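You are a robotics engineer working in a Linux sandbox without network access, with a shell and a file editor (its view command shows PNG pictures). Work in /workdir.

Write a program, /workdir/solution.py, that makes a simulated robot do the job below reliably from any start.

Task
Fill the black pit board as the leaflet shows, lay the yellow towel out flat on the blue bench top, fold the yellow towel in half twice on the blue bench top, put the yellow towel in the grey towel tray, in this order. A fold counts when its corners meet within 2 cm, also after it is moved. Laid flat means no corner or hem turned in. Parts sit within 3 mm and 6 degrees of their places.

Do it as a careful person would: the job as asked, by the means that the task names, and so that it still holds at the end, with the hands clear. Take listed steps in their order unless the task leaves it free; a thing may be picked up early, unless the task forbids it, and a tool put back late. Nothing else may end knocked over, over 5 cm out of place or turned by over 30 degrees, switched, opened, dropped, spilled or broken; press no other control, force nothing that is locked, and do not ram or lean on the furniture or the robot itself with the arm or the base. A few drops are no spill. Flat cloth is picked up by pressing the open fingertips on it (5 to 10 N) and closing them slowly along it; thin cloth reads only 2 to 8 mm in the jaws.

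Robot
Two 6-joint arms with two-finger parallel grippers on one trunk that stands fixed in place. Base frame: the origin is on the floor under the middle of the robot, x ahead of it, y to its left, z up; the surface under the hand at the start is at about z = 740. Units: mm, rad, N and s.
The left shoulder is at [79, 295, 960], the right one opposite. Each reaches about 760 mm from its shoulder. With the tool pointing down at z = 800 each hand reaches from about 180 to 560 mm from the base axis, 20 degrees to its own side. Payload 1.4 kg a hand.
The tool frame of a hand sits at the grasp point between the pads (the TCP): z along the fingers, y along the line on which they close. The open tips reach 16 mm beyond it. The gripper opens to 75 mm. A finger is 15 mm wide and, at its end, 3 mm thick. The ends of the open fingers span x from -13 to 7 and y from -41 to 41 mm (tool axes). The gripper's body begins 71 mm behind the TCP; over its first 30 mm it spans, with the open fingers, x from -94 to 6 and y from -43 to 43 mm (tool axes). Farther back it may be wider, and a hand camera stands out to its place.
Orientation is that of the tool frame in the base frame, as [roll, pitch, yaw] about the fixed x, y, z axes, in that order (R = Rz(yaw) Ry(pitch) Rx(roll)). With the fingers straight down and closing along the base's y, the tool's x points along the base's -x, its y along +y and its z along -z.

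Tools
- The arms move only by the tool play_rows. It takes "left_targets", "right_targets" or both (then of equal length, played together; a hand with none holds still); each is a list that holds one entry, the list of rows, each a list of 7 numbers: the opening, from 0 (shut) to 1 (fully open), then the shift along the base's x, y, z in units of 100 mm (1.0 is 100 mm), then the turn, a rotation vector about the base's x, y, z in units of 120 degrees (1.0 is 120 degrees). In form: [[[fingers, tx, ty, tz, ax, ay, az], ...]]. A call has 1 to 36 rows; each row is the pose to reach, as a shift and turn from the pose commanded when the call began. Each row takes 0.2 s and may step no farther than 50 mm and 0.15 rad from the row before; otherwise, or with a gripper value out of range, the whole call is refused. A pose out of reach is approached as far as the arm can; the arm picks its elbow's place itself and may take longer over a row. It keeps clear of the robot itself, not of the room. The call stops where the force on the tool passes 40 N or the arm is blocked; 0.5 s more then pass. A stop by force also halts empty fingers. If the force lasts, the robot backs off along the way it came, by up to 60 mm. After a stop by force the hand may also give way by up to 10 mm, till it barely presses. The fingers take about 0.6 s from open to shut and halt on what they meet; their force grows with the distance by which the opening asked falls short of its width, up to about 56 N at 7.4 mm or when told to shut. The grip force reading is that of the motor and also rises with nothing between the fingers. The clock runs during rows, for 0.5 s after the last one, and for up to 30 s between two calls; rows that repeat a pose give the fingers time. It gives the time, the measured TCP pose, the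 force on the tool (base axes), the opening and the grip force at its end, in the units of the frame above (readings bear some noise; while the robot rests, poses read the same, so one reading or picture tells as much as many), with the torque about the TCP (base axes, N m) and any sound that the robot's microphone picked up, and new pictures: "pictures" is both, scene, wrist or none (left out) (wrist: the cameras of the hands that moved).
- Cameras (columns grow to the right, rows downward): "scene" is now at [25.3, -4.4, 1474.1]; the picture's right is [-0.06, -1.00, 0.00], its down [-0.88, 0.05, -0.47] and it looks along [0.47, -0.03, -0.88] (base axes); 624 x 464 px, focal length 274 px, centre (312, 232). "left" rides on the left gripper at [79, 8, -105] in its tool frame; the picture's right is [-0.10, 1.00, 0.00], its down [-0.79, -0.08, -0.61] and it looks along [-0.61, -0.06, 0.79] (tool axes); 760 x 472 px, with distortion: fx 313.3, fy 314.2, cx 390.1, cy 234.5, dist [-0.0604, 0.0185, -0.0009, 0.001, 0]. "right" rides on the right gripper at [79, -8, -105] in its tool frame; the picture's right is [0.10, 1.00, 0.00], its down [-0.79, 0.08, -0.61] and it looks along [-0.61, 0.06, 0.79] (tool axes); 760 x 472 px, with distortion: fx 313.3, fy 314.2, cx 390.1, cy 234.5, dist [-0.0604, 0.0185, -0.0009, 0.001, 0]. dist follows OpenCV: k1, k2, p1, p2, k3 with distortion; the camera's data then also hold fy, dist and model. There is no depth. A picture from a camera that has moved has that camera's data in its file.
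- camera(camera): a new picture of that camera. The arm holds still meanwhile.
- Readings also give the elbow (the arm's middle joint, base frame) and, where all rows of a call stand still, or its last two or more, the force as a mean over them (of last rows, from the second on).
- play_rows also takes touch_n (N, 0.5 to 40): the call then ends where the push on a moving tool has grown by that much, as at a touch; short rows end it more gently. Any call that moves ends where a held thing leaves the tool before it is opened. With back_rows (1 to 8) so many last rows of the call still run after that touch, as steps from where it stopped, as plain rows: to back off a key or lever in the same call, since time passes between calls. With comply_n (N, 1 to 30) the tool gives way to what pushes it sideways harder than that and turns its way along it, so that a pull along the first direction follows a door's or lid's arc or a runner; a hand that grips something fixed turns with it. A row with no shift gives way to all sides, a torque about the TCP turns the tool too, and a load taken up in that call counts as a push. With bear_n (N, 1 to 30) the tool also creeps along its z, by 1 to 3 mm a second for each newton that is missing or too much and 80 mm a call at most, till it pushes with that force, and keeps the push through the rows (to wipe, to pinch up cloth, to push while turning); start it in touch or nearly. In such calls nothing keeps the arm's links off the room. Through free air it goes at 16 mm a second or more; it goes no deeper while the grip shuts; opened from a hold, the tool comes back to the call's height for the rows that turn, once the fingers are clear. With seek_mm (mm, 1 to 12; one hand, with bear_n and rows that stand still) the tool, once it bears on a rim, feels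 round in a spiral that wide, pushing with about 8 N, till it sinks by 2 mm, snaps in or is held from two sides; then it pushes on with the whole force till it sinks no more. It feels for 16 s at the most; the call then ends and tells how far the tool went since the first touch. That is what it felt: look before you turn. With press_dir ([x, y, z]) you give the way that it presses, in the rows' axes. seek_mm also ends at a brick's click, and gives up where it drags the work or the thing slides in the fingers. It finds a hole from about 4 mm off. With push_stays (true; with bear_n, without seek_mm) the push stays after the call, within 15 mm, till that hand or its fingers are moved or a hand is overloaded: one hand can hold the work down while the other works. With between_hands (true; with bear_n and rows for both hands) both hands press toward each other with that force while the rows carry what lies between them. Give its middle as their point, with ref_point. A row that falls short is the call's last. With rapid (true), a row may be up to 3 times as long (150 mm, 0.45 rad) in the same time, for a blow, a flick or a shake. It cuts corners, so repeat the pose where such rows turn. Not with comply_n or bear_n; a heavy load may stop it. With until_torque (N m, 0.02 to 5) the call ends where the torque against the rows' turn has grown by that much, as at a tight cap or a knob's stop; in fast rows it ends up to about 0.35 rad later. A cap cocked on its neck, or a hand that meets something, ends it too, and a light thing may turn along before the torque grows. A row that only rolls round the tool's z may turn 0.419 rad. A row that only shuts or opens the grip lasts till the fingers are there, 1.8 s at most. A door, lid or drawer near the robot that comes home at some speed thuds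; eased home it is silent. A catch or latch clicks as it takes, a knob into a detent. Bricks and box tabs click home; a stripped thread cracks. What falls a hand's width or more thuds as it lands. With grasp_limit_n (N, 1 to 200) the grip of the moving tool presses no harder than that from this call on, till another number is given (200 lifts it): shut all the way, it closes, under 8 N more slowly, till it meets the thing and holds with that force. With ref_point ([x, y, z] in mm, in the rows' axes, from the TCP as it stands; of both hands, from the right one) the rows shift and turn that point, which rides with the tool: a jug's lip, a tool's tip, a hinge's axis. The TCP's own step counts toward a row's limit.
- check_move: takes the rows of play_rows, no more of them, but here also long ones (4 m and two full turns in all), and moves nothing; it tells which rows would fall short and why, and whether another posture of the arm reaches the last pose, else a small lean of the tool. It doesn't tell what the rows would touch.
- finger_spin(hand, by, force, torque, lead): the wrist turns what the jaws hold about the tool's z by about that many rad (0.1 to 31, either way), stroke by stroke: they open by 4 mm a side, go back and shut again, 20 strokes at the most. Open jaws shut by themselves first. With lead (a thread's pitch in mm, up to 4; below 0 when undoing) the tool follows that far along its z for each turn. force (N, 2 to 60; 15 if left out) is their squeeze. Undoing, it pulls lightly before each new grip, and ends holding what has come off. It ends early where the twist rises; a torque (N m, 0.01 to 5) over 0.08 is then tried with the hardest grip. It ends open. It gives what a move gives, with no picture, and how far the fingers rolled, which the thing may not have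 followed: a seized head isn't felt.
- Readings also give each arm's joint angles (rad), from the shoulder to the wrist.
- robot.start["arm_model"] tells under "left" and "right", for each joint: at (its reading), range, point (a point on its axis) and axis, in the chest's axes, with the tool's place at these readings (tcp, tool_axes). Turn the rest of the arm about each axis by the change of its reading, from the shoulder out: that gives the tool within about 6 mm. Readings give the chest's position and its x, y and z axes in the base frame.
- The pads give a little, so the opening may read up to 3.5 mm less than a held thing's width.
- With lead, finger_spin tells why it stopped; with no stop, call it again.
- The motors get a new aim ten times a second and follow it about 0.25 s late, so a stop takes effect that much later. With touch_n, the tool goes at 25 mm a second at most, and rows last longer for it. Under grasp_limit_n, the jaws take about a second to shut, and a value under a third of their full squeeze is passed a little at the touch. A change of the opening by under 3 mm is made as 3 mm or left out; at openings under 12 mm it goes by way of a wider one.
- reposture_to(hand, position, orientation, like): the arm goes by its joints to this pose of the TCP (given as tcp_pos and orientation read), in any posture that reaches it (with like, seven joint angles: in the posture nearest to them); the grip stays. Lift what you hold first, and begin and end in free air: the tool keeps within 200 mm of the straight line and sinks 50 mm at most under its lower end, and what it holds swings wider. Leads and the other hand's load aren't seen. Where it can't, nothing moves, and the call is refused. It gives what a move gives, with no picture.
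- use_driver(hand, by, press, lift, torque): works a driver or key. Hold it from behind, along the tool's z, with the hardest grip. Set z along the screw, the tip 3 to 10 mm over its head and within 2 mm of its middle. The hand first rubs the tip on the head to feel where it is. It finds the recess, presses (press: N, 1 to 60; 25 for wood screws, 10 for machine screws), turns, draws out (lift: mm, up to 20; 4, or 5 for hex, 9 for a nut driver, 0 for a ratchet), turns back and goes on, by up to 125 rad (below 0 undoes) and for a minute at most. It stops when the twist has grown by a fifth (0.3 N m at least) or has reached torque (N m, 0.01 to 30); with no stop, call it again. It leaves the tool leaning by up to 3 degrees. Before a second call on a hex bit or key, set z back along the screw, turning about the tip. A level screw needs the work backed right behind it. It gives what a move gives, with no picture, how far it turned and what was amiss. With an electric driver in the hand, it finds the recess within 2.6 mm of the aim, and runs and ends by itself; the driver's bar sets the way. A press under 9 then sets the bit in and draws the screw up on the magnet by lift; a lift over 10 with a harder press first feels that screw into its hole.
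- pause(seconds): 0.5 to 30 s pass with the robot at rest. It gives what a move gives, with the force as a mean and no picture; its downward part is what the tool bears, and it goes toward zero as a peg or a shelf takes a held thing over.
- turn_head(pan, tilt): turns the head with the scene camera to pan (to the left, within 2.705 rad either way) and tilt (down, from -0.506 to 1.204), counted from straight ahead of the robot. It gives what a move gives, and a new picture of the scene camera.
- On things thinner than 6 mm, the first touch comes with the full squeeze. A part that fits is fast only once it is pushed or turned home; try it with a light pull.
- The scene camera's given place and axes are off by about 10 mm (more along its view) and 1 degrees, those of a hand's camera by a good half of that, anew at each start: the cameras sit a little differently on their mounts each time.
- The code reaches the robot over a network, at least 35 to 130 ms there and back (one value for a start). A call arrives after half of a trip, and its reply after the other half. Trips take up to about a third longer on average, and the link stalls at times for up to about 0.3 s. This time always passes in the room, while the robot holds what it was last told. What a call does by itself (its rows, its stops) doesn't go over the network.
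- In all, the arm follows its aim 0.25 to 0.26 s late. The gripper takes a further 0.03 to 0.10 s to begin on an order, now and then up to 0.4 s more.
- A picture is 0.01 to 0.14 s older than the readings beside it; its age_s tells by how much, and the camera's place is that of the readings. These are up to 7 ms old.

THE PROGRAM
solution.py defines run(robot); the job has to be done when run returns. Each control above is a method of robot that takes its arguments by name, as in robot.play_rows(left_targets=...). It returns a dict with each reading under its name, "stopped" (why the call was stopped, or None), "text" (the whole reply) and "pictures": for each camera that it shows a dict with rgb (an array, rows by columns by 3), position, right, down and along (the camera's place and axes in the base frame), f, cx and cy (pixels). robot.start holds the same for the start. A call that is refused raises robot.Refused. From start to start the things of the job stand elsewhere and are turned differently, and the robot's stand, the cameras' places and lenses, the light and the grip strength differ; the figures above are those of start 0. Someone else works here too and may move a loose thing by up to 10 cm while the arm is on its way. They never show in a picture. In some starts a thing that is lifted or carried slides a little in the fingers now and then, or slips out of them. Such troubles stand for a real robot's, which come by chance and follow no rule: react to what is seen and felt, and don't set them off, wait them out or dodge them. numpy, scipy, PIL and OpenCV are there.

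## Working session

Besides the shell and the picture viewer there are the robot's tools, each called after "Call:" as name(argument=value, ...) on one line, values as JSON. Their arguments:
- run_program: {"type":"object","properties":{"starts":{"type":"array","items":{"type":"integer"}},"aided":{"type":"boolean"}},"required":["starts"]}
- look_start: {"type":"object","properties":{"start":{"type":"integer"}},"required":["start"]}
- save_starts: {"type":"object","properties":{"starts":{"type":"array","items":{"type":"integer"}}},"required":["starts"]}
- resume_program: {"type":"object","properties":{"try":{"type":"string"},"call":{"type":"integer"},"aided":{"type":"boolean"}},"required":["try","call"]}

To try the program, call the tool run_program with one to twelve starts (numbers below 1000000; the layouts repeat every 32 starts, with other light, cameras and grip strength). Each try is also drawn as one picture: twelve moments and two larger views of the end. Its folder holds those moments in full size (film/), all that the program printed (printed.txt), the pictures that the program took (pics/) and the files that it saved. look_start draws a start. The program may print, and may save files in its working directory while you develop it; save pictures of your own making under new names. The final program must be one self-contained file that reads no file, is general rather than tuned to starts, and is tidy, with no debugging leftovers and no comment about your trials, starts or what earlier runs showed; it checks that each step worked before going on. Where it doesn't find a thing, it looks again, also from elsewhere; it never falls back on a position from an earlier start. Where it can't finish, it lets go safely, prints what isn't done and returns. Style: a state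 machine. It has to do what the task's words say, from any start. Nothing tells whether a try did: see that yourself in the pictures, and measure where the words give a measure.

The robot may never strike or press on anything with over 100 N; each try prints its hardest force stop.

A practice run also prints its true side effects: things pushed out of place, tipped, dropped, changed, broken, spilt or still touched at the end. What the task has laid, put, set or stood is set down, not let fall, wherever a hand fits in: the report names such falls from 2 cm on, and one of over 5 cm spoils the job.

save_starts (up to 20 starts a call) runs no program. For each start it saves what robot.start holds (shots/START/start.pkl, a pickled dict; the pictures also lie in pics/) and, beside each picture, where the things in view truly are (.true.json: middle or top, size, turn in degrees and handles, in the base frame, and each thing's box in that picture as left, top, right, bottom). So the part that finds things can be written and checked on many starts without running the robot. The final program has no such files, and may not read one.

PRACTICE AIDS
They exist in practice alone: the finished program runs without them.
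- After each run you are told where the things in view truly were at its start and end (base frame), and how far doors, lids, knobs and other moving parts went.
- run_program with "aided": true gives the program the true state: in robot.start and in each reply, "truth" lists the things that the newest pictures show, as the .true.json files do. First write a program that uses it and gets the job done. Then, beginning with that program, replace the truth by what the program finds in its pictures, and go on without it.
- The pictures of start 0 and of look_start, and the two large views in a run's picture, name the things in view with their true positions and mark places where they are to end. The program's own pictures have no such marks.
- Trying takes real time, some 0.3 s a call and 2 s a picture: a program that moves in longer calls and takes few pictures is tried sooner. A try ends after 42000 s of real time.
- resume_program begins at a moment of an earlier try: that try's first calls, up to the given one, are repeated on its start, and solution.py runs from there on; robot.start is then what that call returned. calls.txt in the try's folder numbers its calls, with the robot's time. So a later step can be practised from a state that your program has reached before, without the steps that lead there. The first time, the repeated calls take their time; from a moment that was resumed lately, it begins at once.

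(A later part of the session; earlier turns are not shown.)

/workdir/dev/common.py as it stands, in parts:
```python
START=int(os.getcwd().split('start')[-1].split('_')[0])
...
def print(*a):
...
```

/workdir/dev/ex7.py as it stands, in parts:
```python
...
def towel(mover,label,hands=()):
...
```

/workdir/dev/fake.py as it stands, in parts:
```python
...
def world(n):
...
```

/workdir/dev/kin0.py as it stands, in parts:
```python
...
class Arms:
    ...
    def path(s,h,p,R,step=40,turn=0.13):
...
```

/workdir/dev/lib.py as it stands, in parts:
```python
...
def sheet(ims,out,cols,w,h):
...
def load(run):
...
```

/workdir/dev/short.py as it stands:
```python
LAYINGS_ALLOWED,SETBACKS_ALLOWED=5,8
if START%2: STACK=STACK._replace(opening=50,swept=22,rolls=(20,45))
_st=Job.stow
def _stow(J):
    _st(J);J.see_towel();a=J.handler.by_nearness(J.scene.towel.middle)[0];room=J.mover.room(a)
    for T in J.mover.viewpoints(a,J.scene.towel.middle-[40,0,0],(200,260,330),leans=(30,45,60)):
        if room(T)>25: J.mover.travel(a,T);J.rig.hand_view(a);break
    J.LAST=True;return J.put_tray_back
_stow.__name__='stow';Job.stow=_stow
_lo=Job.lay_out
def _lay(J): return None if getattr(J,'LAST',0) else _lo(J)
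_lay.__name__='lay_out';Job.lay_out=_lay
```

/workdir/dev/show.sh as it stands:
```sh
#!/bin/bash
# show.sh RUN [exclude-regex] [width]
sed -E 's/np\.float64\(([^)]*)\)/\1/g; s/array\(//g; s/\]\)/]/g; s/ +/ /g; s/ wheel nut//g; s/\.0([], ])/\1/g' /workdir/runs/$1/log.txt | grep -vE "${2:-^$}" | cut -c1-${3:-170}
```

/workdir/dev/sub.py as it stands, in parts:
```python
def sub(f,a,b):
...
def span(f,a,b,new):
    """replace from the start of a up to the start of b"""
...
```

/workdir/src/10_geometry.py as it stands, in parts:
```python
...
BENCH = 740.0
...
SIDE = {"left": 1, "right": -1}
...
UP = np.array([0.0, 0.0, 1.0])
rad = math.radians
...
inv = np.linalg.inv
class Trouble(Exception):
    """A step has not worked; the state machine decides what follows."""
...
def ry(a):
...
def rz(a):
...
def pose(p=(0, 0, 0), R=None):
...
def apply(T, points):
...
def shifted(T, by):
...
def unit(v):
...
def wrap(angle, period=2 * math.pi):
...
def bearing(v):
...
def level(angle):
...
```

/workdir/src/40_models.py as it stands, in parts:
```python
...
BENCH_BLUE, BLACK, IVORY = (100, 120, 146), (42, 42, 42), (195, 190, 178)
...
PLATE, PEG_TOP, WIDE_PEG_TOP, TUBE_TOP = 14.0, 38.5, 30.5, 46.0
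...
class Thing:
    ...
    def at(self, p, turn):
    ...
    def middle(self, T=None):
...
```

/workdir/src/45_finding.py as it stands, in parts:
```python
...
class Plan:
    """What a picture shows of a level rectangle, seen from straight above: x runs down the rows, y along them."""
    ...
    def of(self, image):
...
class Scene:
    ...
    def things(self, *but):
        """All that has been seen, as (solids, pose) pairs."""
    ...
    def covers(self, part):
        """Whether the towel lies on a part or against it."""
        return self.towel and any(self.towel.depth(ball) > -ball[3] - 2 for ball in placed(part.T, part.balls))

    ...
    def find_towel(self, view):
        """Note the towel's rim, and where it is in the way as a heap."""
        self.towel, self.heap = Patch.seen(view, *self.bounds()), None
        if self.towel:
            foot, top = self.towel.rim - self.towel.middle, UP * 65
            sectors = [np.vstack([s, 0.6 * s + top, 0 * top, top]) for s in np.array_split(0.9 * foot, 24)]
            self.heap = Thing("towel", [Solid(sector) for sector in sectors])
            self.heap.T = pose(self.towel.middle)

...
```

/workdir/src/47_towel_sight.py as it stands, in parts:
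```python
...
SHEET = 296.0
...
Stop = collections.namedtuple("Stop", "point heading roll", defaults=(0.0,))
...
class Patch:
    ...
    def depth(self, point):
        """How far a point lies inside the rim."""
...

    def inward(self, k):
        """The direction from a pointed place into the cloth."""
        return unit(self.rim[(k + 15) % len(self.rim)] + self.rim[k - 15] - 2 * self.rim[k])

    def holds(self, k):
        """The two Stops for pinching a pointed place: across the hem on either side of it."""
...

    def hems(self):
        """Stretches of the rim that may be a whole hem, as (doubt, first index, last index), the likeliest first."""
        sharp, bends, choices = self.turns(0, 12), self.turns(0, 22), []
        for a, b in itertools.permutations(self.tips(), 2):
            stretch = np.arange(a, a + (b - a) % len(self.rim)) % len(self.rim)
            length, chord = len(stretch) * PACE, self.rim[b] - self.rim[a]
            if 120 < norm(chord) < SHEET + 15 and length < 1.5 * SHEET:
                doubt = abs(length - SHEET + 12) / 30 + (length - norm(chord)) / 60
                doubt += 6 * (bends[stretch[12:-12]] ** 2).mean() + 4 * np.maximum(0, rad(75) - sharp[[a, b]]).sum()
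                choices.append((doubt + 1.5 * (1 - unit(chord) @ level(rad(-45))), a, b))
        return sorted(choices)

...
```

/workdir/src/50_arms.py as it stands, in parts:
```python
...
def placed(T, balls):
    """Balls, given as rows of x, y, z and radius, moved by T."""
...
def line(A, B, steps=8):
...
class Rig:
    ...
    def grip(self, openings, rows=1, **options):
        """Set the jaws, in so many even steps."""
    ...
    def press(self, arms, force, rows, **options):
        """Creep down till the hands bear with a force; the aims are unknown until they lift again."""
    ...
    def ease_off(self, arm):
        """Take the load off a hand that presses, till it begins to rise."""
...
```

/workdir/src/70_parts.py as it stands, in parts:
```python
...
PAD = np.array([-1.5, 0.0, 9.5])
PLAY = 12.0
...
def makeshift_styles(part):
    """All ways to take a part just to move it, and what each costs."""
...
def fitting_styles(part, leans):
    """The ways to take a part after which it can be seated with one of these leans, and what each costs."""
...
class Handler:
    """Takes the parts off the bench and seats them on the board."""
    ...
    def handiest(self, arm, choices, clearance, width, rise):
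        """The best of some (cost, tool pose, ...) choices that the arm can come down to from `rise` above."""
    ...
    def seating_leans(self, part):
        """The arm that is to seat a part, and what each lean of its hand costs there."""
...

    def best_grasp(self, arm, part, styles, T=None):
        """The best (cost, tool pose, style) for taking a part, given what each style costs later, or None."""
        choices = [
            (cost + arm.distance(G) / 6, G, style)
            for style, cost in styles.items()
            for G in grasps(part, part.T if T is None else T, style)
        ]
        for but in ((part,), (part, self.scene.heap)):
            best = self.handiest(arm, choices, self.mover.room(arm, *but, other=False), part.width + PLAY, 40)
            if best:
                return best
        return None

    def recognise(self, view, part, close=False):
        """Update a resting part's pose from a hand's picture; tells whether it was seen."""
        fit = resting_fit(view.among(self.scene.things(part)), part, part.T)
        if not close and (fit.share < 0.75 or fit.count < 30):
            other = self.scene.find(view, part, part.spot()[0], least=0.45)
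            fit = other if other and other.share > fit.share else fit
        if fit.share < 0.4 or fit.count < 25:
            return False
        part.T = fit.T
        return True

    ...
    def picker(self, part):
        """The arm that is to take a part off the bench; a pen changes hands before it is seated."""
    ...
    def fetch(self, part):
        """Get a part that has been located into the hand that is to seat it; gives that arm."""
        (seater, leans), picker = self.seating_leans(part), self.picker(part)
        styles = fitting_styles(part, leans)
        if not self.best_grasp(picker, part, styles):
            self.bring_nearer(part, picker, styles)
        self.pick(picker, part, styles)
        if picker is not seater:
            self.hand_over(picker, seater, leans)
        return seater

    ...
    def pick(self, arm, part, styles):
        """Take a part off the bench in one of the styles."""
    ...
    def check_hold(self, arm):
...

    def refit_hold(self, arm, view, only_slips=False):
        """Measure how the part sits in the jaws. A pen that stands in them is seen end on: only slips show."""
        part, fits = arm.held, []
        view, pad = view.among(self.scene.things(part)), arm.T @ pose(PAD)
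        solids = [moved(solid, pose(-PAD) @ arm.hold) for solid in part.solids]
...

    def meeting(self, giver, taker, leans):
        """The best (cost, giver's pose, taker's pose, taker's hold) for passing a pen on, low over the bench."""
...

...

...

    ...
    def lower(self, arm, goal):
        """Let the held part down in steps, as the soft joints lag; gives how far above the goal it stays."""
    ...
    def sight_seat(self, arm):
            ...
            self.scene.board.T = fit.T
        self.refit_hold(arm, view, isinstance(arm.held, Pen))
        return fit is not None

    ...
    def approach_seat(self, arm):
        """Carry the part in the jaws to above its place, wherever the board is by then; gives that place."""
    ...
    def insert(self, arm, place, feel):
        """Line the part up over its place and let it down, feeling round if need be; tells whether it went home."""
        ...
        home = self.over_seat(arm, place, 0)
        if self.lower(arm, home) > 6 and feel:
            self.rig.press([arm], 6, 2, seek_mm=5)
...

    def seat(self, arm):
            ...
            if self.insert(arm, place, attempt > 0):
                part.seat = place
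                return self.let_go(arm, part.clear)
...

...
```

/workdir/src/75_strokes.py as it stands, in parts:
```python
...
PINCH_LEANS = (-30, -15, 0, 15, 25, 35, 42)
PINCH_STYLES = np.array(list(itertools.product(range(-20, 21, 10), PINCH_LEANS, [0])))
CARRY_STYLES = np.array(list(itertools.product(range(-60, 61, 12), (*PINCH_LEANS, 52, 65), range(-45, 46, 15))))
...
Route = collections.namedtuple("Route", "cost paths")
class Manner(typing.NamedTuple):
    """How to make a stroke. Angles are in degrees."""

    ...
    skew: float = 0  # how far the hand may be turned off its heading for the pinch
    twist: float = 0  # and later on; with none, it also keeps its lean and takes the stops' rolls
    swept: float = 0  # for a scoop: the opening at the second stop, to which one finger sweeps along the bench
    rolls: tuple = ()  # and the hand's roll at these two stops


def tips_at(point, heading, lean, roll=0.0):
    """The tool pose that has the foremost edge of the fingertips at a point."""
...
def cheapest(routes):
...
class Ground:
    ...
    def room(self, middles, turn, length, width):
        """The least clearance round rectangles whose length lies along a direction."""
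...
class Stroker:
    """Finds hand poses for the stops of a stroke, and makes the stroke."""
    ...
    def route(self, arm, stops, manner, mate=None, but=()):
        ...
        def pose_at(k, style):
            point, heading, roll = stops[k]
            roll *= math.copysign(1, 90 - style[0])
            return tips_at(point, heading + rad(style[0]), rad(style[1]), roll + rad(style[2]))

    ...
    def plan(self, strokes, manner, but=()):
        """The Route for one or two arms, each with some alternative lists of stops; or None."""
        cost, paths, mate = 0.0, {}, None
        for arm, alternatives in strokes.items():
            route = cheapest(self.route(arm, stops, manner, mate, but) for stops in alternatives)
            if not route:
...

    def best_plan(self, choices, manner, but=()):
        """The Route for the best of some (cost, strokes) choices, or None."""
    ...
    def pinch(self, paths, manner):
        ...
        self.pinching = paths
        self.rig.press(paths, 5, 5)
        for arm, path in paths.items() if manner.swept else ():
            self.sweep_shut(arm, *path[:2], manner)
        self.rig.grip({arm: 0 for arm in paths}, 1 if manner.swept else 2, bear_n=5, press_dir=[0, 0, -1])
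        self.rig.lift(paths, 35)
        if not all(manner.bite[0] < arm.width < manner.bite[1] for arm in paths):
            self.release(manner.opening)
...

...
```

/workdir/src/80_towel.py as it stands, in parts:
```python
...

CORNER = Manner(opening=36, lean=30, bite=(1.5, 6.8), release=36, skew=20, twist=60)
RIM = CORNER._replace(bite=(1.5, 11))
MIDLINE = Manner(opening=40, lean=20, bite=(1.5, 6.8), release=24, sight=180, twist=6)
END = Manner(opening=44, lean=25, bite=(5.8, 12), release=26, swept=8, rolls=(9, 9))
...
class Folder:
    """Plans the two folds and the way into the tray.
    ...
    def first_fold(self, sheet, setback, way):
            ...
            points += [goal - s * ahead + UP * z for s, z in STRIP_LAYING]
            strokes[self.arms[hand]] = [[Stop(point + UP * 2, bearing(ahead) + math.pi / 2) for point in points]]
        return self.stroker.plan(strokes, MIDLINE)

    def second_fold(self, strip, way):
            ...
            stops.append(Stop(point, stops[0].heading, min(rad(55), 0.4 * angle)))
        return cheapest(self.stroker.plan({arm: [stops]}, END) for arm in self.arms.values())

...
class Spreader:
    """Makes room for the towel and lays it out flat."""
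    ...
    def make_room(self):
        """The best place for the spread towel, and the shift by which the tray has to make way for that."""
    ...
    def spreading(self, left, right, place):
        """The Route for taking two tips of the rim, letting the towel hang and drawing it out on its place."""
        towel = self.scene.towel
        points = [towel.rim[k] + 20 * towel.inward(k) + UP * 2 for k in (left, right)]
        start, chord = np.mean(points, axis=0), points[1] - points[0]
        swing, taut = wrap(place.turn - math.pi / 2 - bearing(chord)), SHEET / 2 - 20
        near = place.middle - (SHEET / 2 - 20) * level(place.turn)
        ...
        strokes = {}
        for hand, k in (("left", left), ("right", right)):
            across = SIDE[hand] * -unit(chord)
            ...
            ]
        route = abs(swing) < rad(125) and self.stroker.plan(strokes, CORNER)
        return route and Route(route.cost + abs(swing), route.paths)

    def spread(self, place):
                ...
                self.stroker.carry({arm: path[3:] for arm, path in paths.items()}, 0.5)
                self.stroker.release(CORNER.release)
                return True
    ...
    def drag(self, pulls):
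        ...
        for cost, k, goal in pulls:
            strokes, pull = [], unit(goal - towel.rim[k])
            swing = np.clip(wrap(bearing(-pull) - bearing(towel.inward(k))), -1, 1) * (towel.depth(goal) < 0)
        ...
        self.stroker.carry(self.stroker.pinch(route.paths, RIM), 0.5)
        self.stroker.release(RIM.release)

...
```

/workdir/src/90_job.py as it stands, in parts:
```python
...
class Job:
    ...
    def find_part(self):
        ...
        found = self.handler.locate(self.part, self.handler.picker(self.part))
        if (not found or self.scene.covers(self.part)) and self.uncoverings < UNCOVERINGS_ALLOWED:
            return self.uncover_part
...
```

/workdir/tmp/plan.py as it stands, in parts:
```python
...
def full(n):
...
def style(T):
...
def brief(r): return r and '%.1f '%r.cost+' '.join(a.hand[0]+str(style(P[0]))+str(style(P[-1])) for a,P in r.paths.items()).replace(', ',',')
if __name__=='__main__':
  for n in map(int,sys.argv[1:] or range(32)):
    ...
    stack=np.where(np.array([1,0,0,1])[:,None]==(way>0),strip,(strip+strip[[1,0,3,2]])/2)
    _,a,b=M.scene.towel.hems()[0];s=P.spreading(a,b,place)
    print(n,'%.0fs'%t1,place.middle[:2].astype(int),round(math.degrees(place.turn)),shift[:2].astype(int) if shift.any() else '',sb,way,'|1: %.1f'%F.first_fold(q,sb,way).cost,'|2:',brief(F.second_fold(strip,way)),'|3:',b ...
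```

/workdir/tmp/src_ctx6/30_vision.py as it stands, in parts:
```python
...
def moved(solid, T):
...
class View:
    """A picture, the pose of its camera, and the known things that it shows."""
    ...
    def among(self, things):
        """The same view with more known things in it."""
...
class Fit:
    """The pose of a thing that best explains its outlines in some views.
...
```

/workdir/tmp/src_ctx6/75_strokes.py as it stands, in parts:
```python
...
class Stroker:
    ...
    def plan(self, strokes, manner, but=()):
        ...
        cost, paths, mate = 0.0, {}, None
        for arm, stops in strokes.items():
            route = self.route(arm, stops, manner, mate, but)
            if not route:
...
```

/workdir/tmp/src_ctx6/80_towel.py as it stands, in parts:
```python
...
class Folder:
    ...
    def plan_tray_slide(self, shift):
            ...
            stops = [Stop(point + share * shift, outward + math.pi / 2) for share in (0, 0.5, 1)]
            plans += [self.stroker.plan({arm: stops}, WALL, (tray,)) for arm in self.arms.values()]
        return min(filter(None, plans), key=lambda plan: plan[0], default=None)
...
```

View /workdir/tmp/a.png

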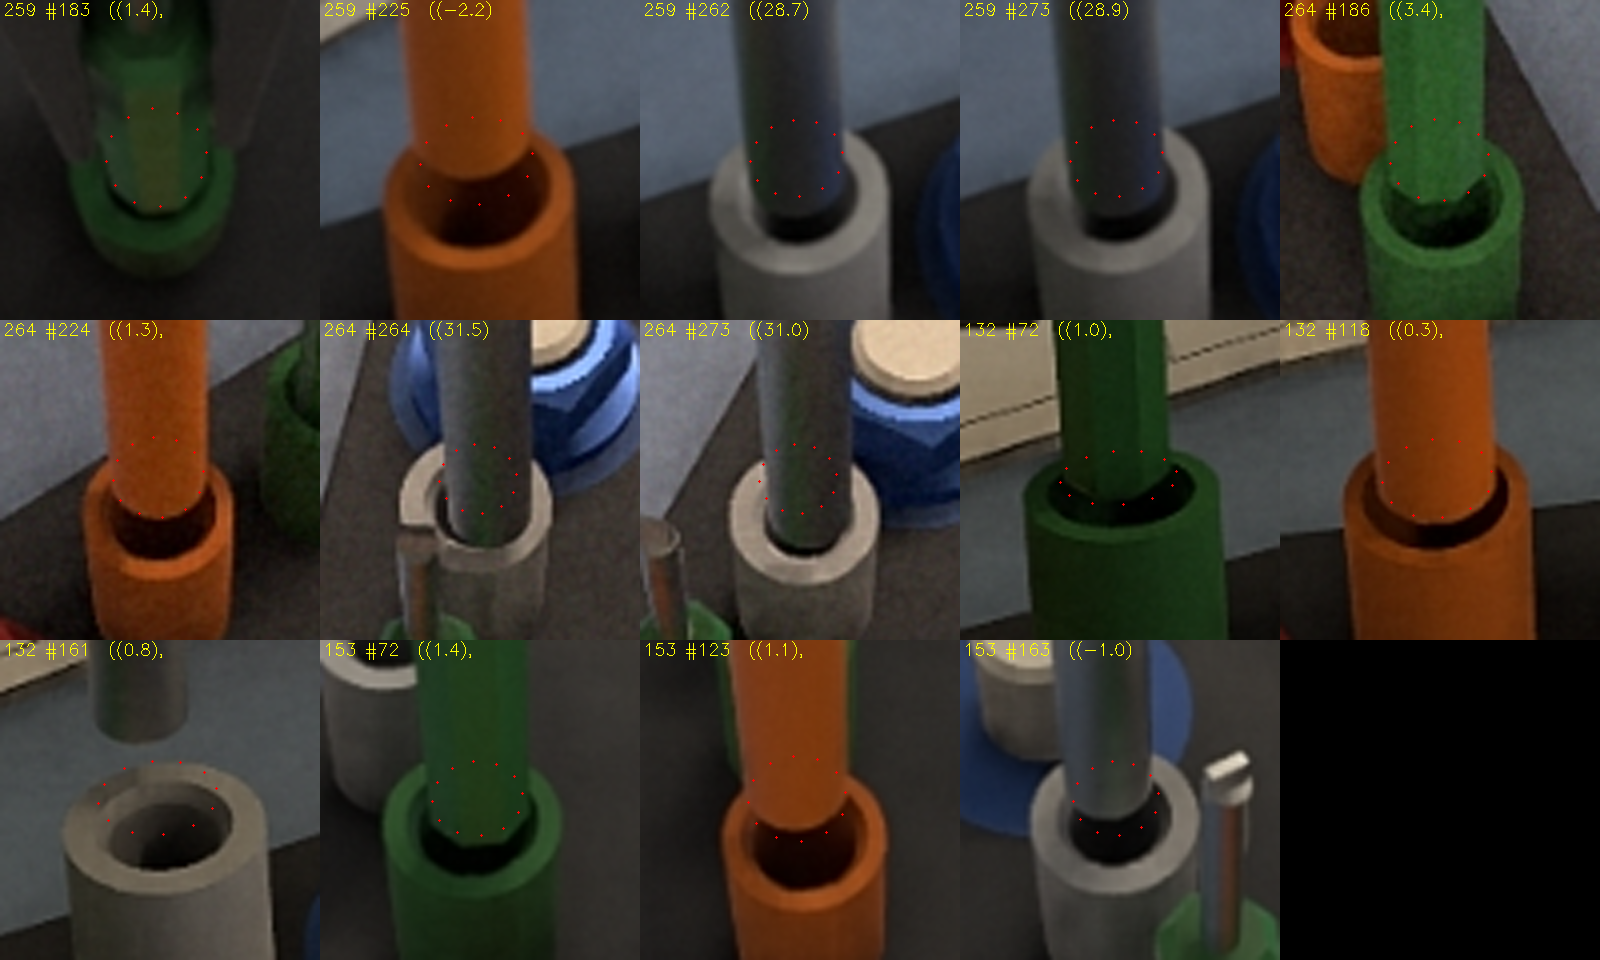

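```bash
cd /workdir; cat runs/01[3-6]_*/log.txt runs/035*/log.txt | grep -E " (pick|hand_over) [lr] w" | awk '{print $4,$6}' | sort | uniq -c | awk '{printf "%s:%s x%s  ",substr($2,1,1),$3,$1} END{print ""}'; grep -n "class Ring" -A14 src/40_models.py | cut -c1-150; grep -n "^PLATE\|^TUBE_TOP\|PEG_TOP =" src/*.py
```

```text
h:w11.2 x3  h:w11.4 x1  h:w11.9 x4  h:w12.0 x2  h:w12.1 x2  h:w12.2 x3  h:w12.5 x1  h:w13.5 x1  h:w13.6 x3  h:w13.7 x1  h:w13.8 x2  p:w10.8 x1  p:w10.9 x1  p:w11.0 x3  p:w11.9 x5  p:w12.0 x5  p:w12.1 x1  p:w13.2 x1  p:w13.5 x2  p:w13.6 x5  p:w13.7 x2  p:w31.3 x2  p:w31.4 x2  p:w31.5 x4  p:w31.6 x3  p:w31.7 x2  p:w35.0 x4  p:w35.1 x15  p:w35.2 x6  p:w35.3 x18  p:w35.4 x2  p:w35.5 x2  p:w38.2 x1  p:w40.3 x2  
131:class Ring(Thing):
132-    """A nut or the socket: it goes over a peg and is held from above, clear of its flange."""
133-
134-    def __init__(self, name, solids, period, width, flange, pegs, peg_top):
135-        super().__init__(name, solids, period)
136-        self.width, self.flange, self.depth, self.clear = width, flange, peg_top - PLATE, 50
137-        self.seats, self.seat = [np.array([x, y, PLATE]) for x, y in pegs], None
138-        centres = rings([(self.radius - 10, 10), (width / 2 - 8, self.height - 10)], 8)
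139-        self.balls = np.c_[centres, np.full(16, 10)]
140-
141-
142-class Pen(Thing):
143-    """A tool that stands in a tube; its z runs from its lower to its upper end, past two places to hold it."""
144-
145-    def __init__(self, name, solids, width, grips, tube):
src/40_models.py:32:PLATE, PEG_TOP, WIDE_PEG_TOP, TUBE_TOP = 14.0, 38.5, 30.5, 46.0
```

```bash
cd /workdir; grep -B2 -A4 "w40.3 hold" runs/01[3-6]_*/log.txt runs/035*/log.txt | grep -v sight_seat | sed -E 's/np\.float64\(([^)]*)\)/\1/g; s/array\(//g; s/ +/ /g' | cut -c6-150 | head
```

```text
014_start107/log.txt- 166 48.5 #32 calibrate_arms ([1.3, 1.6, 1.1, 1.5, 2.9, 3.1, 1.7, 5.7, 2.4, 2.8]), ([446.9, 289.2, 740. ]), -1.3334516478739
014_start107/log.txt- 202 60.9 #38 inspect ('red wheel nut', [211., 362., 750.]), [233.0, 343.0, 750.0])
014_start107/log.txt: 234 71.0 #47 pick l w40.3 hold [-10.2 -0. 21.4] tilt 35.1
014_start107/log.txt- 316 91.2 #56 lower (3.6, [ 0.7, -0.2, 5.1]))
014_start107/log.txt- 324 93.8 #58 put_aside 
014_start107/log.txt- 335 98.2 #60 inspect ('red wheel nut', [ 384., -128., 753.]), [392.0, -136.0, 750.0])
014_start107/log.txt- 335 98.2 #60 bring_nearer 

015_start209/log.txt- 460 126.2 #113 seat ('blue wheel nut', ([-0. , -0.5, 10. ]), 0, [507.0, 109.0, 763.0], 3.0), 0.93, [('red', None), ('red', 
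015_start209/log.txt- 467 129.0 #115 inspect ('blue wheel nut', [ 316., -125., 751.]), [334.0, -112.0, 750.0])
```

```bash
cd /workdir; cat > tmp/e1.py <<'E'
exec(open('/workdir/dev/sub.py').read())
# corner holds
span('src/47_towel_sight.py','    def inward(self, k):','    def hems(self):','''    def hold(self, k):
        """The Stop for pinching the cloth just inside a point of its rim, with the jaws closing along the rim."""
        inward = unit(np.cross(UP, self.rim[(k + 11) % len(self.rim)] - self.rim[k - 11]))
        return Stop(self.rim[k] + 17 * inward + UP * 2, bearing(inward))

''')
sub('src/75_strokes.py','range(-20, 21, 10), PINCH_LEANS','range(-45, 46, 15), PINCH_LEANS')
sub('src/75_strokes.py','''    twist: float = 0  # and later on; with none, it also keeps its lean and takes the stops' rolls
''','''    twist: float = 0  # and later on; with none, it also keeps its lean and takes the stops' rolls
    skid: float = 0  # how far the fingertips slide ahead under the push, for each degree of lean
''')
sub('src/75_strokes.py','''            roll *= math.copysign(1, 90 - style[0])
            return tips_at(point, heading + rad(style[0]), rad(style[1]), roll + rad(style[2]))''','''            heading, roll = heading + rad(style[0]), roll * math.copysign(1, 90 - style[0]) + rad(style[2])
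            return tips_at(point - (k == 0) * manner.skid * style[1] * level(heading), heading, rad(style[1]), roll)''')
sub('src/75_strokes.py','''        self.rig.press(paths, 5, 5)
''','''        self.rig.press(paths, 5, 5)
        perched = [arm for arm, path in paths.items() if manner.skew and arm.T[2, 3] > path[0][2, 3] + 7]
        if perched:
            self.rig.grip({arm: 22 if arm in perched else arm.opening for arm in paths}, bear_n=5, press_dir=[0, 0, -1])
            self.rig.press(paths, 5, 4)
''')
# one list of stops per arm
sub('src/75_strokes.py','''        """The Route for one or two arms, each with some alternative lists of stops; or None."""''','''        """The Route for one or two arms, each with its list of stops; or None."""''')
sub('src/75_strokes.py','''        for arm, alternatives in strokes.items():
            route = cheapest(self.route(arm, stops, manner, mate, but) for stops in alternatives)''','''        for arm, stops in strokes.items():
            route = self.route(arm, stops, manner, mate, but)''')
f='src/80_towel.py'
sub(f,'''CORNER = Manner(opening=36, lean=30, bite=(1.5, 6.8), release=36, skew=20, twist=60)
RIM = CORNER._replace(bite=(1.5, 11))
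''','''CORNER = Manner(opening=36, lean=30, bite=(1.5, 11), release=36, skew=45, twist=60, skid=0.2)
''')
sub(f,'= [[Stop(point + UP * 2, bearing(ahead) + math.pi / 2) for point in points]]','= [Stop(point + UP * 2, bearing(ahead) + math.pi / 2) for point in points]')
s=open('/workdir/'+f).read().replace('{arm: [stops]}','{arm: stops}').replace('RIM.release','CORNER.release').replace(', RIM)',', CORNER)');open('/workdir/'+f,'w').write(s)
span(f,'''        towel = self.scene.towel
        points = [towel.rim[k] + 20''','''        swing, taut =''','''        holds = {"left": self.scene.towel.hold(left), "right": self.scene.towel.hold(right)}
        start, chord = (holds["left"].point + holds["right"].point) / 2, holds["right"].point - holds["left"].point
''')
span(f,'''        for hand, k in (("left", left), ("right", right)):''','''        route = abs(swing)''','''        for hand, hold in holds.items():
            across = SIDE[hand] * -unit(chord)
            strokes[self.arms[hand]] = [hold] + [Stop(m + h * rz(a) @ across, hold.heading + a) for m, a, h in keys]
''')
span(f,'''            strokes, pull = [], unit(goal''','''        route = self.stroker.best_plan(choices, CORNER)''','''            hold, pull = towel.hold(k), unit(goal - towel.rim[k])
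            swing = np.clip(wrap(bearing(-pull) - hold.heading), -1, 1) * (towel.depth(goal) < 0)
            points = [hold.point + UP * 45, (hold.point + goal) / 2 + UP * 55, goal - 35 * pull + UP * 22, goal + UP * 14]
            stops = [hold] + [Stop(p, hold.heading + s * swing) for p, s in zip(points, (0, 0.6, 1, 1))]
            choices += [(cost, {arm: stops}) for arm in self.arms.values()]
''')
# heap and cover
sub('src/45_finding.py','''            foot, top = self.towel.rim - self.towel.middle, UP * 65
            sectors = [np.vstack([s, 0.6 * s + top, 0 * top, top]) for s in np.array_split(0.9 * foot, 24)]''','''            feet, top = np.array_split(self.towel.rim - self.towel.middle, 24), UP * 65
            sectors = [np.vstack([foot, foot + UP * 6, 0.55 * foot + top, 0 * top, top]) for foot in feet]''')
f='src/70_parts.py'
sub(f,'''    def best_grasp(self, arm, part, styles, T=None):''','''    def best_grasp(self, arm, part, styles, T=None, but=()):''')
span(f,'''        for but in ((part,), (part, self.scene.heap)):''','''    def recognise(''','''        return self.handiest(arm, choices, self.mover.room(arm, part, *but, other=False), part.width + PLAY, 40)

    def is_covered(self, part):
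        """Whether the towel lies on a part, or so near it that the fingers would catch the cloth."""

        def can_take(*but):
            return any(self.best_grasp(arm, part, makeshift_styles(part), but=but) for arm in self.arms.values())

        return self.scene.covers(part) or not can_take() and can_take(self.scene.heap)

''')
sub(f,'''        self.pick(picker, part, styles)
        if picker is not seater:''','''        self.pick(picker, part, styles)
        if picker.width > part.width + 1.5:
            raise Trouble(f"the {part.name} does not sit square in the jaws")
        if picker is not seater:''')
span(f,'''    def refit_hold(self, arm, view, only_slips=False):''','''    def meeting(''','''    def refit_hold(self, arm, view):
        """Measure how the part sits in the jaws."""
        part, fits = arm.held, []
        view, pad = view.among(self.scene.things(part)), arm.T @ pose(PAD)
        solids = [moved(solid, pose(-PAD) @ arm.hold) for solid in part.solids]
        for shift, tip in ((0, 0), (5, 0), (0, 8), (0, -8)):
            T = pad @ pose([0, 0, shift], ry(rad(tip)))
            fits.append(Fit([view], solids, T, [3, 0.5, 3, 1, 5, 1], pad, (14, 8, 5, 3, 2), BENCH_BLUE))
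            if fits[-1].share > 0.8:
                break
        best = max(fits, key=lambda fit: fit.count)
        if best.share > 0.5 and best.count > 25:
            arm.hold = inv(arm.T) @ best.T @ pose(-PAD) @ arm.hold
        self.check_hold(arm)

''')
sub(f,'''        self.refit_hold(arm, view, isinstance(arm.held, Pen))
''','''        if isinstance(arm.held, Ring):
            self.refit_hold(arm, view)
''')
span(f,'''        if self.lower(arm, home) > 6 and feel:''','''                part.seat = place''','''        if self.lower(arm, home) > part.leeway and feel:
            self.rig.press([arm], 6, 2, seek_mm=5)
            self.rig.ease_off(arm)
            self.lower(arm, home)
        self.check_hold(arm)
        return arm.T[2, 3] - home[2, 3] < part.leeway

    def seat(self, arm):
        """Set the part in the jaws on its peg or into its tube, and let go.

        A pen is seen end on, so its slant in the jaws is unsure: each attempt allows for another.
        """
        part, hold = arm.held, arm.hold
        for attempt, slant in enumerate((0, 2.3, -2.3, 4.6, -4.6)):
            if isinstance(part, Pen):
                arm.hold = pose(PAD, ry(rad(slant))) @ pose(-PAD) @ hold
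            place = self.approach_seat(arm)
            if self.insert(arm, place, attempt > 0 and isinstance(part, Ring)):
''')
sub('src/90_job.py','self.scene.covers(self.part))','self.handler.is_covered(self.part))')
sub('src/40_models.py','''        self.width, self.flange, self.depth, self.clear = width, flange, peg_top - PLATE, 50
''','''        self.width, self.flange, self.depth, self.clear = width, flange, peg_top - PLATE, 50
''')
sub('src/40_models.py','''clear of its flange."""

''','''clear of its flange."""

    leeway = 6  # how far above its seat it may be let go

''')
sub('src/40_models.py','''past two places to hold it."""

''','''past two places to hold it."""

    leeway = 14

''')
E
python tmp/e1.py && dev/build.sh && grep -n "holds\|inward\|RIM" src/*.py | cut -c1-140; sed -i 's/_,a,b=M.scene.towel.hems()\[0\];s=P.spreading(a,b,place)/_,a,b=M.scene.towel.hems()[0];s=P.spreading(a,b,place)/' tmp/plan.py; python - <<'E'
import pickle
H=pickle.load(open('/workdir/tmp/heaps.pkl','rb'));print(sorted((k,h[2]) for k,h in H.items()))
E
```

```text
src/47_towel_sight.py:60:        inward = unit(np.cross(UP, self.rim[(k + 11) % len(self.rim)] - self.rim[k - 11]))
src/47_towel_sight.py:61:        return Stop(self.rim[k] + 17 * inward + UP * 2, bearing(inward))
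src/50_arms.py:69:    """What an arm reads and was told, how its true pose differs from that, and what it holds."""
src/50_arms.py:116:        """Balls that cover the arm, and what it holds, at a true pose."""
src/70_parts.py:255:        holds = [(cost, upright_hold(part, lean, side)) for lean, cost in leans.items() for side in (1, -1)]
src/70_parts.py:256:        holds = [(cost + crowding(hands_apart(part, giver.hold, hold), 1.0), hold) for cost, hold in holds]
src/70_parts.py:263:            for cost, hold in sorted(holds, key=lambda entry: entry[0])[:4] if own < 10 else ():
src/80_towel.py:192:        holds = {"left": self.scene.towel.hold(left), "right": self.scene.towel.hold(right)}
src/80_towel.py:193:        start, chord = (holds["left"].point + holds["right"].point) / 2, holds["right"].point - holds["left"].point
src/80_towel.py:202:        for hand, hold in holds.items():
[(0, True), (1, True), (2, False), (3, False), (6, True), (7, True), (8, False), (9, True), (10, True), (12, False), (13, True), (14, False), (15, False), (17, True), (18, False), (19, False), (20, True), (21, False), (22, False), (23, False), (24, False), (26, True), (28, False), (29, True), (30, True), (31, False), (36, True), (43, True), (59, True), (69, True), (74, True), (100, True), (101, True), (106, True), (107, True), (112, True), (123, True), (132, True), (139, True), (153, True), (170, True), (186, True), (209, True), (219, True)]
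```

```bash
cd /workdir; cat > tmp/plan2.py <<'E'
exec(open('/workdir/tmp/plan.py').read().split("if __name__")[0])
ims=[]
class Done(Exception): pass
for n in map(int,sys.argv[2:]):
    p,t,pk,T=max([h for k,h in H.items() if k%32==n],key=lambda h:h[2])
    if not pk: continue
    M=full(n);K=Stroker(M);F=Folder(K);P=Spreader(F);S=M.scene;t0=time.time();S.find_towel(View(p,T))
    place,shift=P.make_room();S.tray.T=shifted(S.tray.T,shift);got=[]
    def pinch(paths,m): got.append(paths);raise Done
    K.pinch=pinch;msg='';costs=[];_sp=P.spreading
    def sp(*a): r=_sp(*a);costs.append(r and round(r.cost,1));return r
    P.spreading=sp
    for f in (P.spread,P.draw_near):
        try: f(place);got.append({})
        except Done: pass
        except Trouble as e: got.append({});msg+=str(e)
    print(n,'%.0fs'%(time.time()-t0),place.middle[:2].astype(int),[round(h[0],1) for h in S.towel.hems()[:3]],costs,'|',*[brief(Route(0,g))[4:]+' |' for g in got],msg,flush=True)
    v=View(p,T);m=S.towel.middle;pl=Plan(v,m-170,m+170,BENCH+4,340/260);im=np.ascontiguousarray(pl.of(p['rgb'].astype(np.float32)).astype(np.uint8)[::-1,::-1,::-1])
    px=lambda q:tuple(map(int,(259-(q[:2]-pl.low)/pl.cell)[::-1]))
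    for g,col in zip(got,((0,0,255),(255,255,255))):
        for a,path in g.items():
            for y in (-18,18): cv2.line(im,px(apply(path[0],[6,y,16])),px(apply(path[0],[-6,y,16])),col,2)
    _,a,b=S.towel.hems()[0]
    for k in (a,b): cv2.circle(im,px(S.towel.rim[k]),3,(0,255,0),-1)
    cv2.putText(im,str(n),(2,254),0,.6,(255,255,255),1);ims.append(im)
sheet(ims,sys.argv[1],6,260,260)
E
(python tmp/plan2.py tmp/b.png $(seq 0 15) > tmp/p1.txt 2>&1 & python tmp/plan2.py tmp/c.png $(seq 16 31) > tmp/p2.txt 2>&1; wait); cat tmp/p1.txt tmp/p2.txt | sed 's/np.float64(\([^)]*\))/\1/g' | cut -c1-200; python -c "
import cv2,numpy as np
cv2.imwrite('/workdir/tmp/a.png',np.vstack([cv2.imread('/workdir/tmp/%s.png'%k) for k in 'bc']))"
```

```text
0 3s [405 -40] [3.4, 4.0, 5.5] [5.8, 6.2] | l(-13,25,0)(-87,42,0) r(78,35,0)(28,0,15) | l(-13,25,0)(-61,25,0) | 
1 1s [465  40] [4.9, 7.1, 8.8] [None, None] |  | l(-21,25,0)(-46,35,0) | 
4 3s [425 -60] [4.9, 8.6, 9.4] [9.0, None] | l(-25,42,0)(-119,42,30) r(24,42,0)(-58,25,0) | r(20,25,0)(-37,15,0) | 
5 1s [465 -40] [3.4, 7.0, 7.0] [None, None] |  | r(-25,35,0)(-56,0,0) | 
6 3s [405  30] [2.6, 6.1, 6.9] [None, None] |  | r(4,25,0)(-42,0,0) | 
7 3s [375 -60] [3.5, 6.9, 8.5] [4.8, 7.7] | l(-22,25,0)(-95,42,0) r(16,42,0)(-69,0,0) | l(-22,25,0)(-35,-15,0) | 
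9 3s [425  20] [3.2, 7.0, 8.0] [None, None] |  | r(-30,25,0)(-41,15,0) | 
10 4s [395 -50] [4.6, 7.3, 10.2] [6.3, None] | l(-17,42,0)(-108,42,15) r(-17,35,0)(-60,0,0) | r(-2,25,0)(-47,0,0) | 
11 7s [385 -40] [4.2, 7.6, 8.0] [None, 7.0] | l(-13,35,0)(49,0,15) r(41,25,0)(115,25,0) | l(-4,0,0)(-61,0,0) | 
13 2s [ 425 -190] [4.1, 7.2, 7.5] [8.1, None] | l(-32,42,0)(-96,42,15) r(-27,42,0)(-67,42,0) | r(-17,25,0)(-48,25,0) | 
16 2s [ 465 -110] [4.8, 8.7, 8.7] [None, None] |  | r(13,25,0)(-44,25,0) | 
17 4s [ 395 -160] [4.9, 6.4, 8.1] [5.2, None] | l(-19,42,0)(-87,42,0) r(-3,25,0)(-70,35,0) | r(11,25,0)(-46,15,-15) | 
20 8s [475  50] [3.8, 7.7, 8.3] [7.2, None] | l(-12,25,0)(-80,42,15) r(0,42,0)(-44,35,15) | l(-12,25,0)(-63,25,0) | 
25 4s [395 -20] [5.6, 6.9, 8.4] [5.2, 4.9] | l(-23,42,0)(58,0,0) r(-13,25,0)(69,25,0) | r(-13,25,0)(-47,0,0) | 
26 4s [ 375 -250] [3.7, 6.4, 7.2] [8.3, None] | l(-48,42,0)(-100,42,15) r(-31,25,0)(-95,25,-15) | r(-18,25,0)(-54,25,-15) | 
27 3s [425 210] [5.4, 7.0, 8.5] [None, 5.1] | l(-44,42,0)(60,35,0) r(30,35,0)(98,42,-15) | l(30,25,0)(-27,0,0) | 
29 3s [ 395 -170] [4.1, 7.6, 8.7] [4.8, None] | l(-17,42,0)(-87,42,0) r(-22,35,0)(-80,25,0) | r(-17,25,0)(-41,0,0) | 
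30 2s [405 120] [4.4, 7.3, 7.6] [None, 5.1] | l(4,42,0)(72,25,0) r(7,35,0)(87,42,0) | l(7,25,0)(-36,15,-15) | 
```

View /workdir/tmp/a.png

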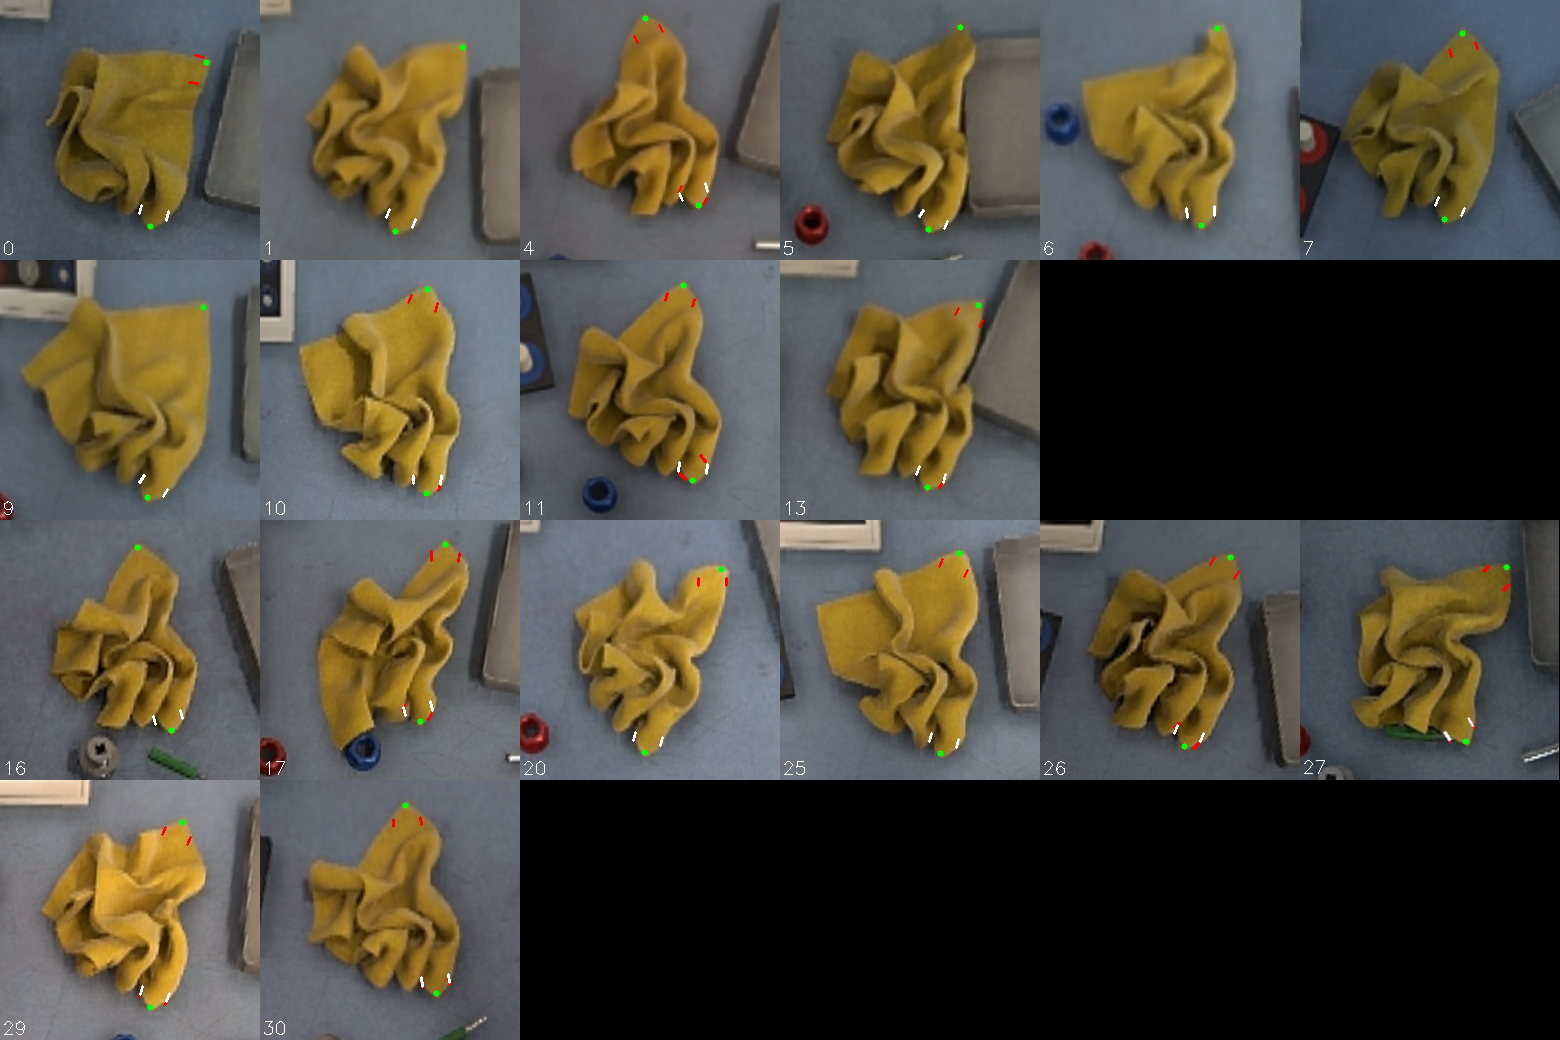

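```bash
cd /workdir; sed -i 's/CORNER = Manner(opening=36, lean=30, bite=(1.5, 11), release=36/CORNER = Manner(opening=33, lean=30, bite=(1.5, 11), release=36/' src/80_towel.py; cat > tmp/cover.py <<'E'
exec(open('/workdir/tmp/plan.py').read().split("if __name__")[0])
for n in map(int,sys.argv[1:]):
    M=world(n);S=M.scene;Hd=Handler(M)
    if S.tray.T is None: S.tray.T=S.tray.at({13:[600,-480],29:[560,-480],9:[640,-280],20:[705,-289]}[n],0)
    p,t,pk,T=max([h for k,h in H.items() if k%32==n],key=lambda h:h[2]);S.find_towel(View(p,T));out=[]
    for q in S.parts:
        if q.T is None: continue
        d=min(-S.towel.depth(b)-b[3] for b in placed(q.T,q.balls))
        if d<40:
            pk_=Hd.picker(q);st=fitting_styles(q,Hd.seating_leans(q)[1]);out.append((q.name[:4],round(d),'COVERED' if Hd.is_covered(q) else 'direct' if Hd.best_grasp(pk_,q,st) else 'move'))
    if out: print(n,pk,out,flush=True)
E
(python tmp/cover.py $(seq 0 15) > tmp/p1.txt 2>&1 & python tmp/cover.py $(seq 16 31) > tmp/p2.txt 2>&1; wait); cat tmp/p1.txt tmp/p2.txt | cut -c1-160
```

```text
3 False [('red ', 31, 'direct')]
5 True [('valv', 40, 'direct')]
6 True [('blue', 13, 'direct')]
11 True [('blue', 38, 'direct')]
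12 False [('blue', 33, 'direct')]
16 True [('sock', 29, 'direct'), ('valv', 26, 'direct')]
17 True [('blue', 0, 'COVERED')]
21 False [('valv', 3, 'direct')]
24 False [('valv', 36, 'direct')]
27 True [('valv', -9, 'COVERED')]
```

```bash
cd /workdir; sed -i 's/self.towel.depth(ball) > -ball\[3\] - 2 for/self.towel.depth(ball) > -ball[3] - 6 for/' src/45_finding.py; cat >> dev/short.py <<'E'
if START in (323,328,340,342,347):
    _spr=Spreader.spread
    Spreader.spread=lambda P,place: P.scene.towel.area>0.5*SHEET**2 and _spr(P,place)
E
sed -i 's/^LAYINGS_ALLOWED,SETBACKS_ALLOWED=5,8/LAYINGS_ALLOWED,SETBACKS_ALLOWED=6,7/' dev/short.py
dev/build.sh dev/hook.py dev/common.py dev/towel_log.py dev/short.py; timeout 400 python dev/mock.py 1 2>&1 | tail -3 | cut -c1-200; dev/show.sh ../tmp/mock_start1 'sight_seat|lower|locate|pick|hand_over' 120 | tail -9
```

```text
Setback: a pinch has not taken the layers it should.
Not done: the towel is not folded twice; the towel is not in the tray, or the tray is not back in its place.
sim time 395 pictures 98 [np.float64(1.5), np.float64(1.6), np.float64(1.4), np.float64(1.6), np.float64(1.5), np.float64(1.1), np.float64(1.5), np.float64(2.2)]
 67 374.8 #314 make_room ([475., 50.], 0, [0., 0.])
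 67 378.9 #316 displacement ('l', [-2.5, -2.5], 0.01)
 67 384.8 #321 letgo [('l', [493, -8, 38], 0.0)] 
 67 388.2 #323 pinch TROUBLE a pinch has not taken the layers it should
 67 388.2 #323 draw_near TROUBLE a pinch has not taken the layers it should
 67 388.2 #323 PRINT Setback: a pinch has not taken the layers it should. 
 67 389.1 #324 recover 
 68 392.8 #326 >lay_out area 0.318 sides [155 272 141 154] flaw 20 q01 [[567,110],[474,-14]]
 68 394.6 #328 PRINT Not done: the towel is not folded twice; the towel is not in the tray, or the tray is not back in i
```

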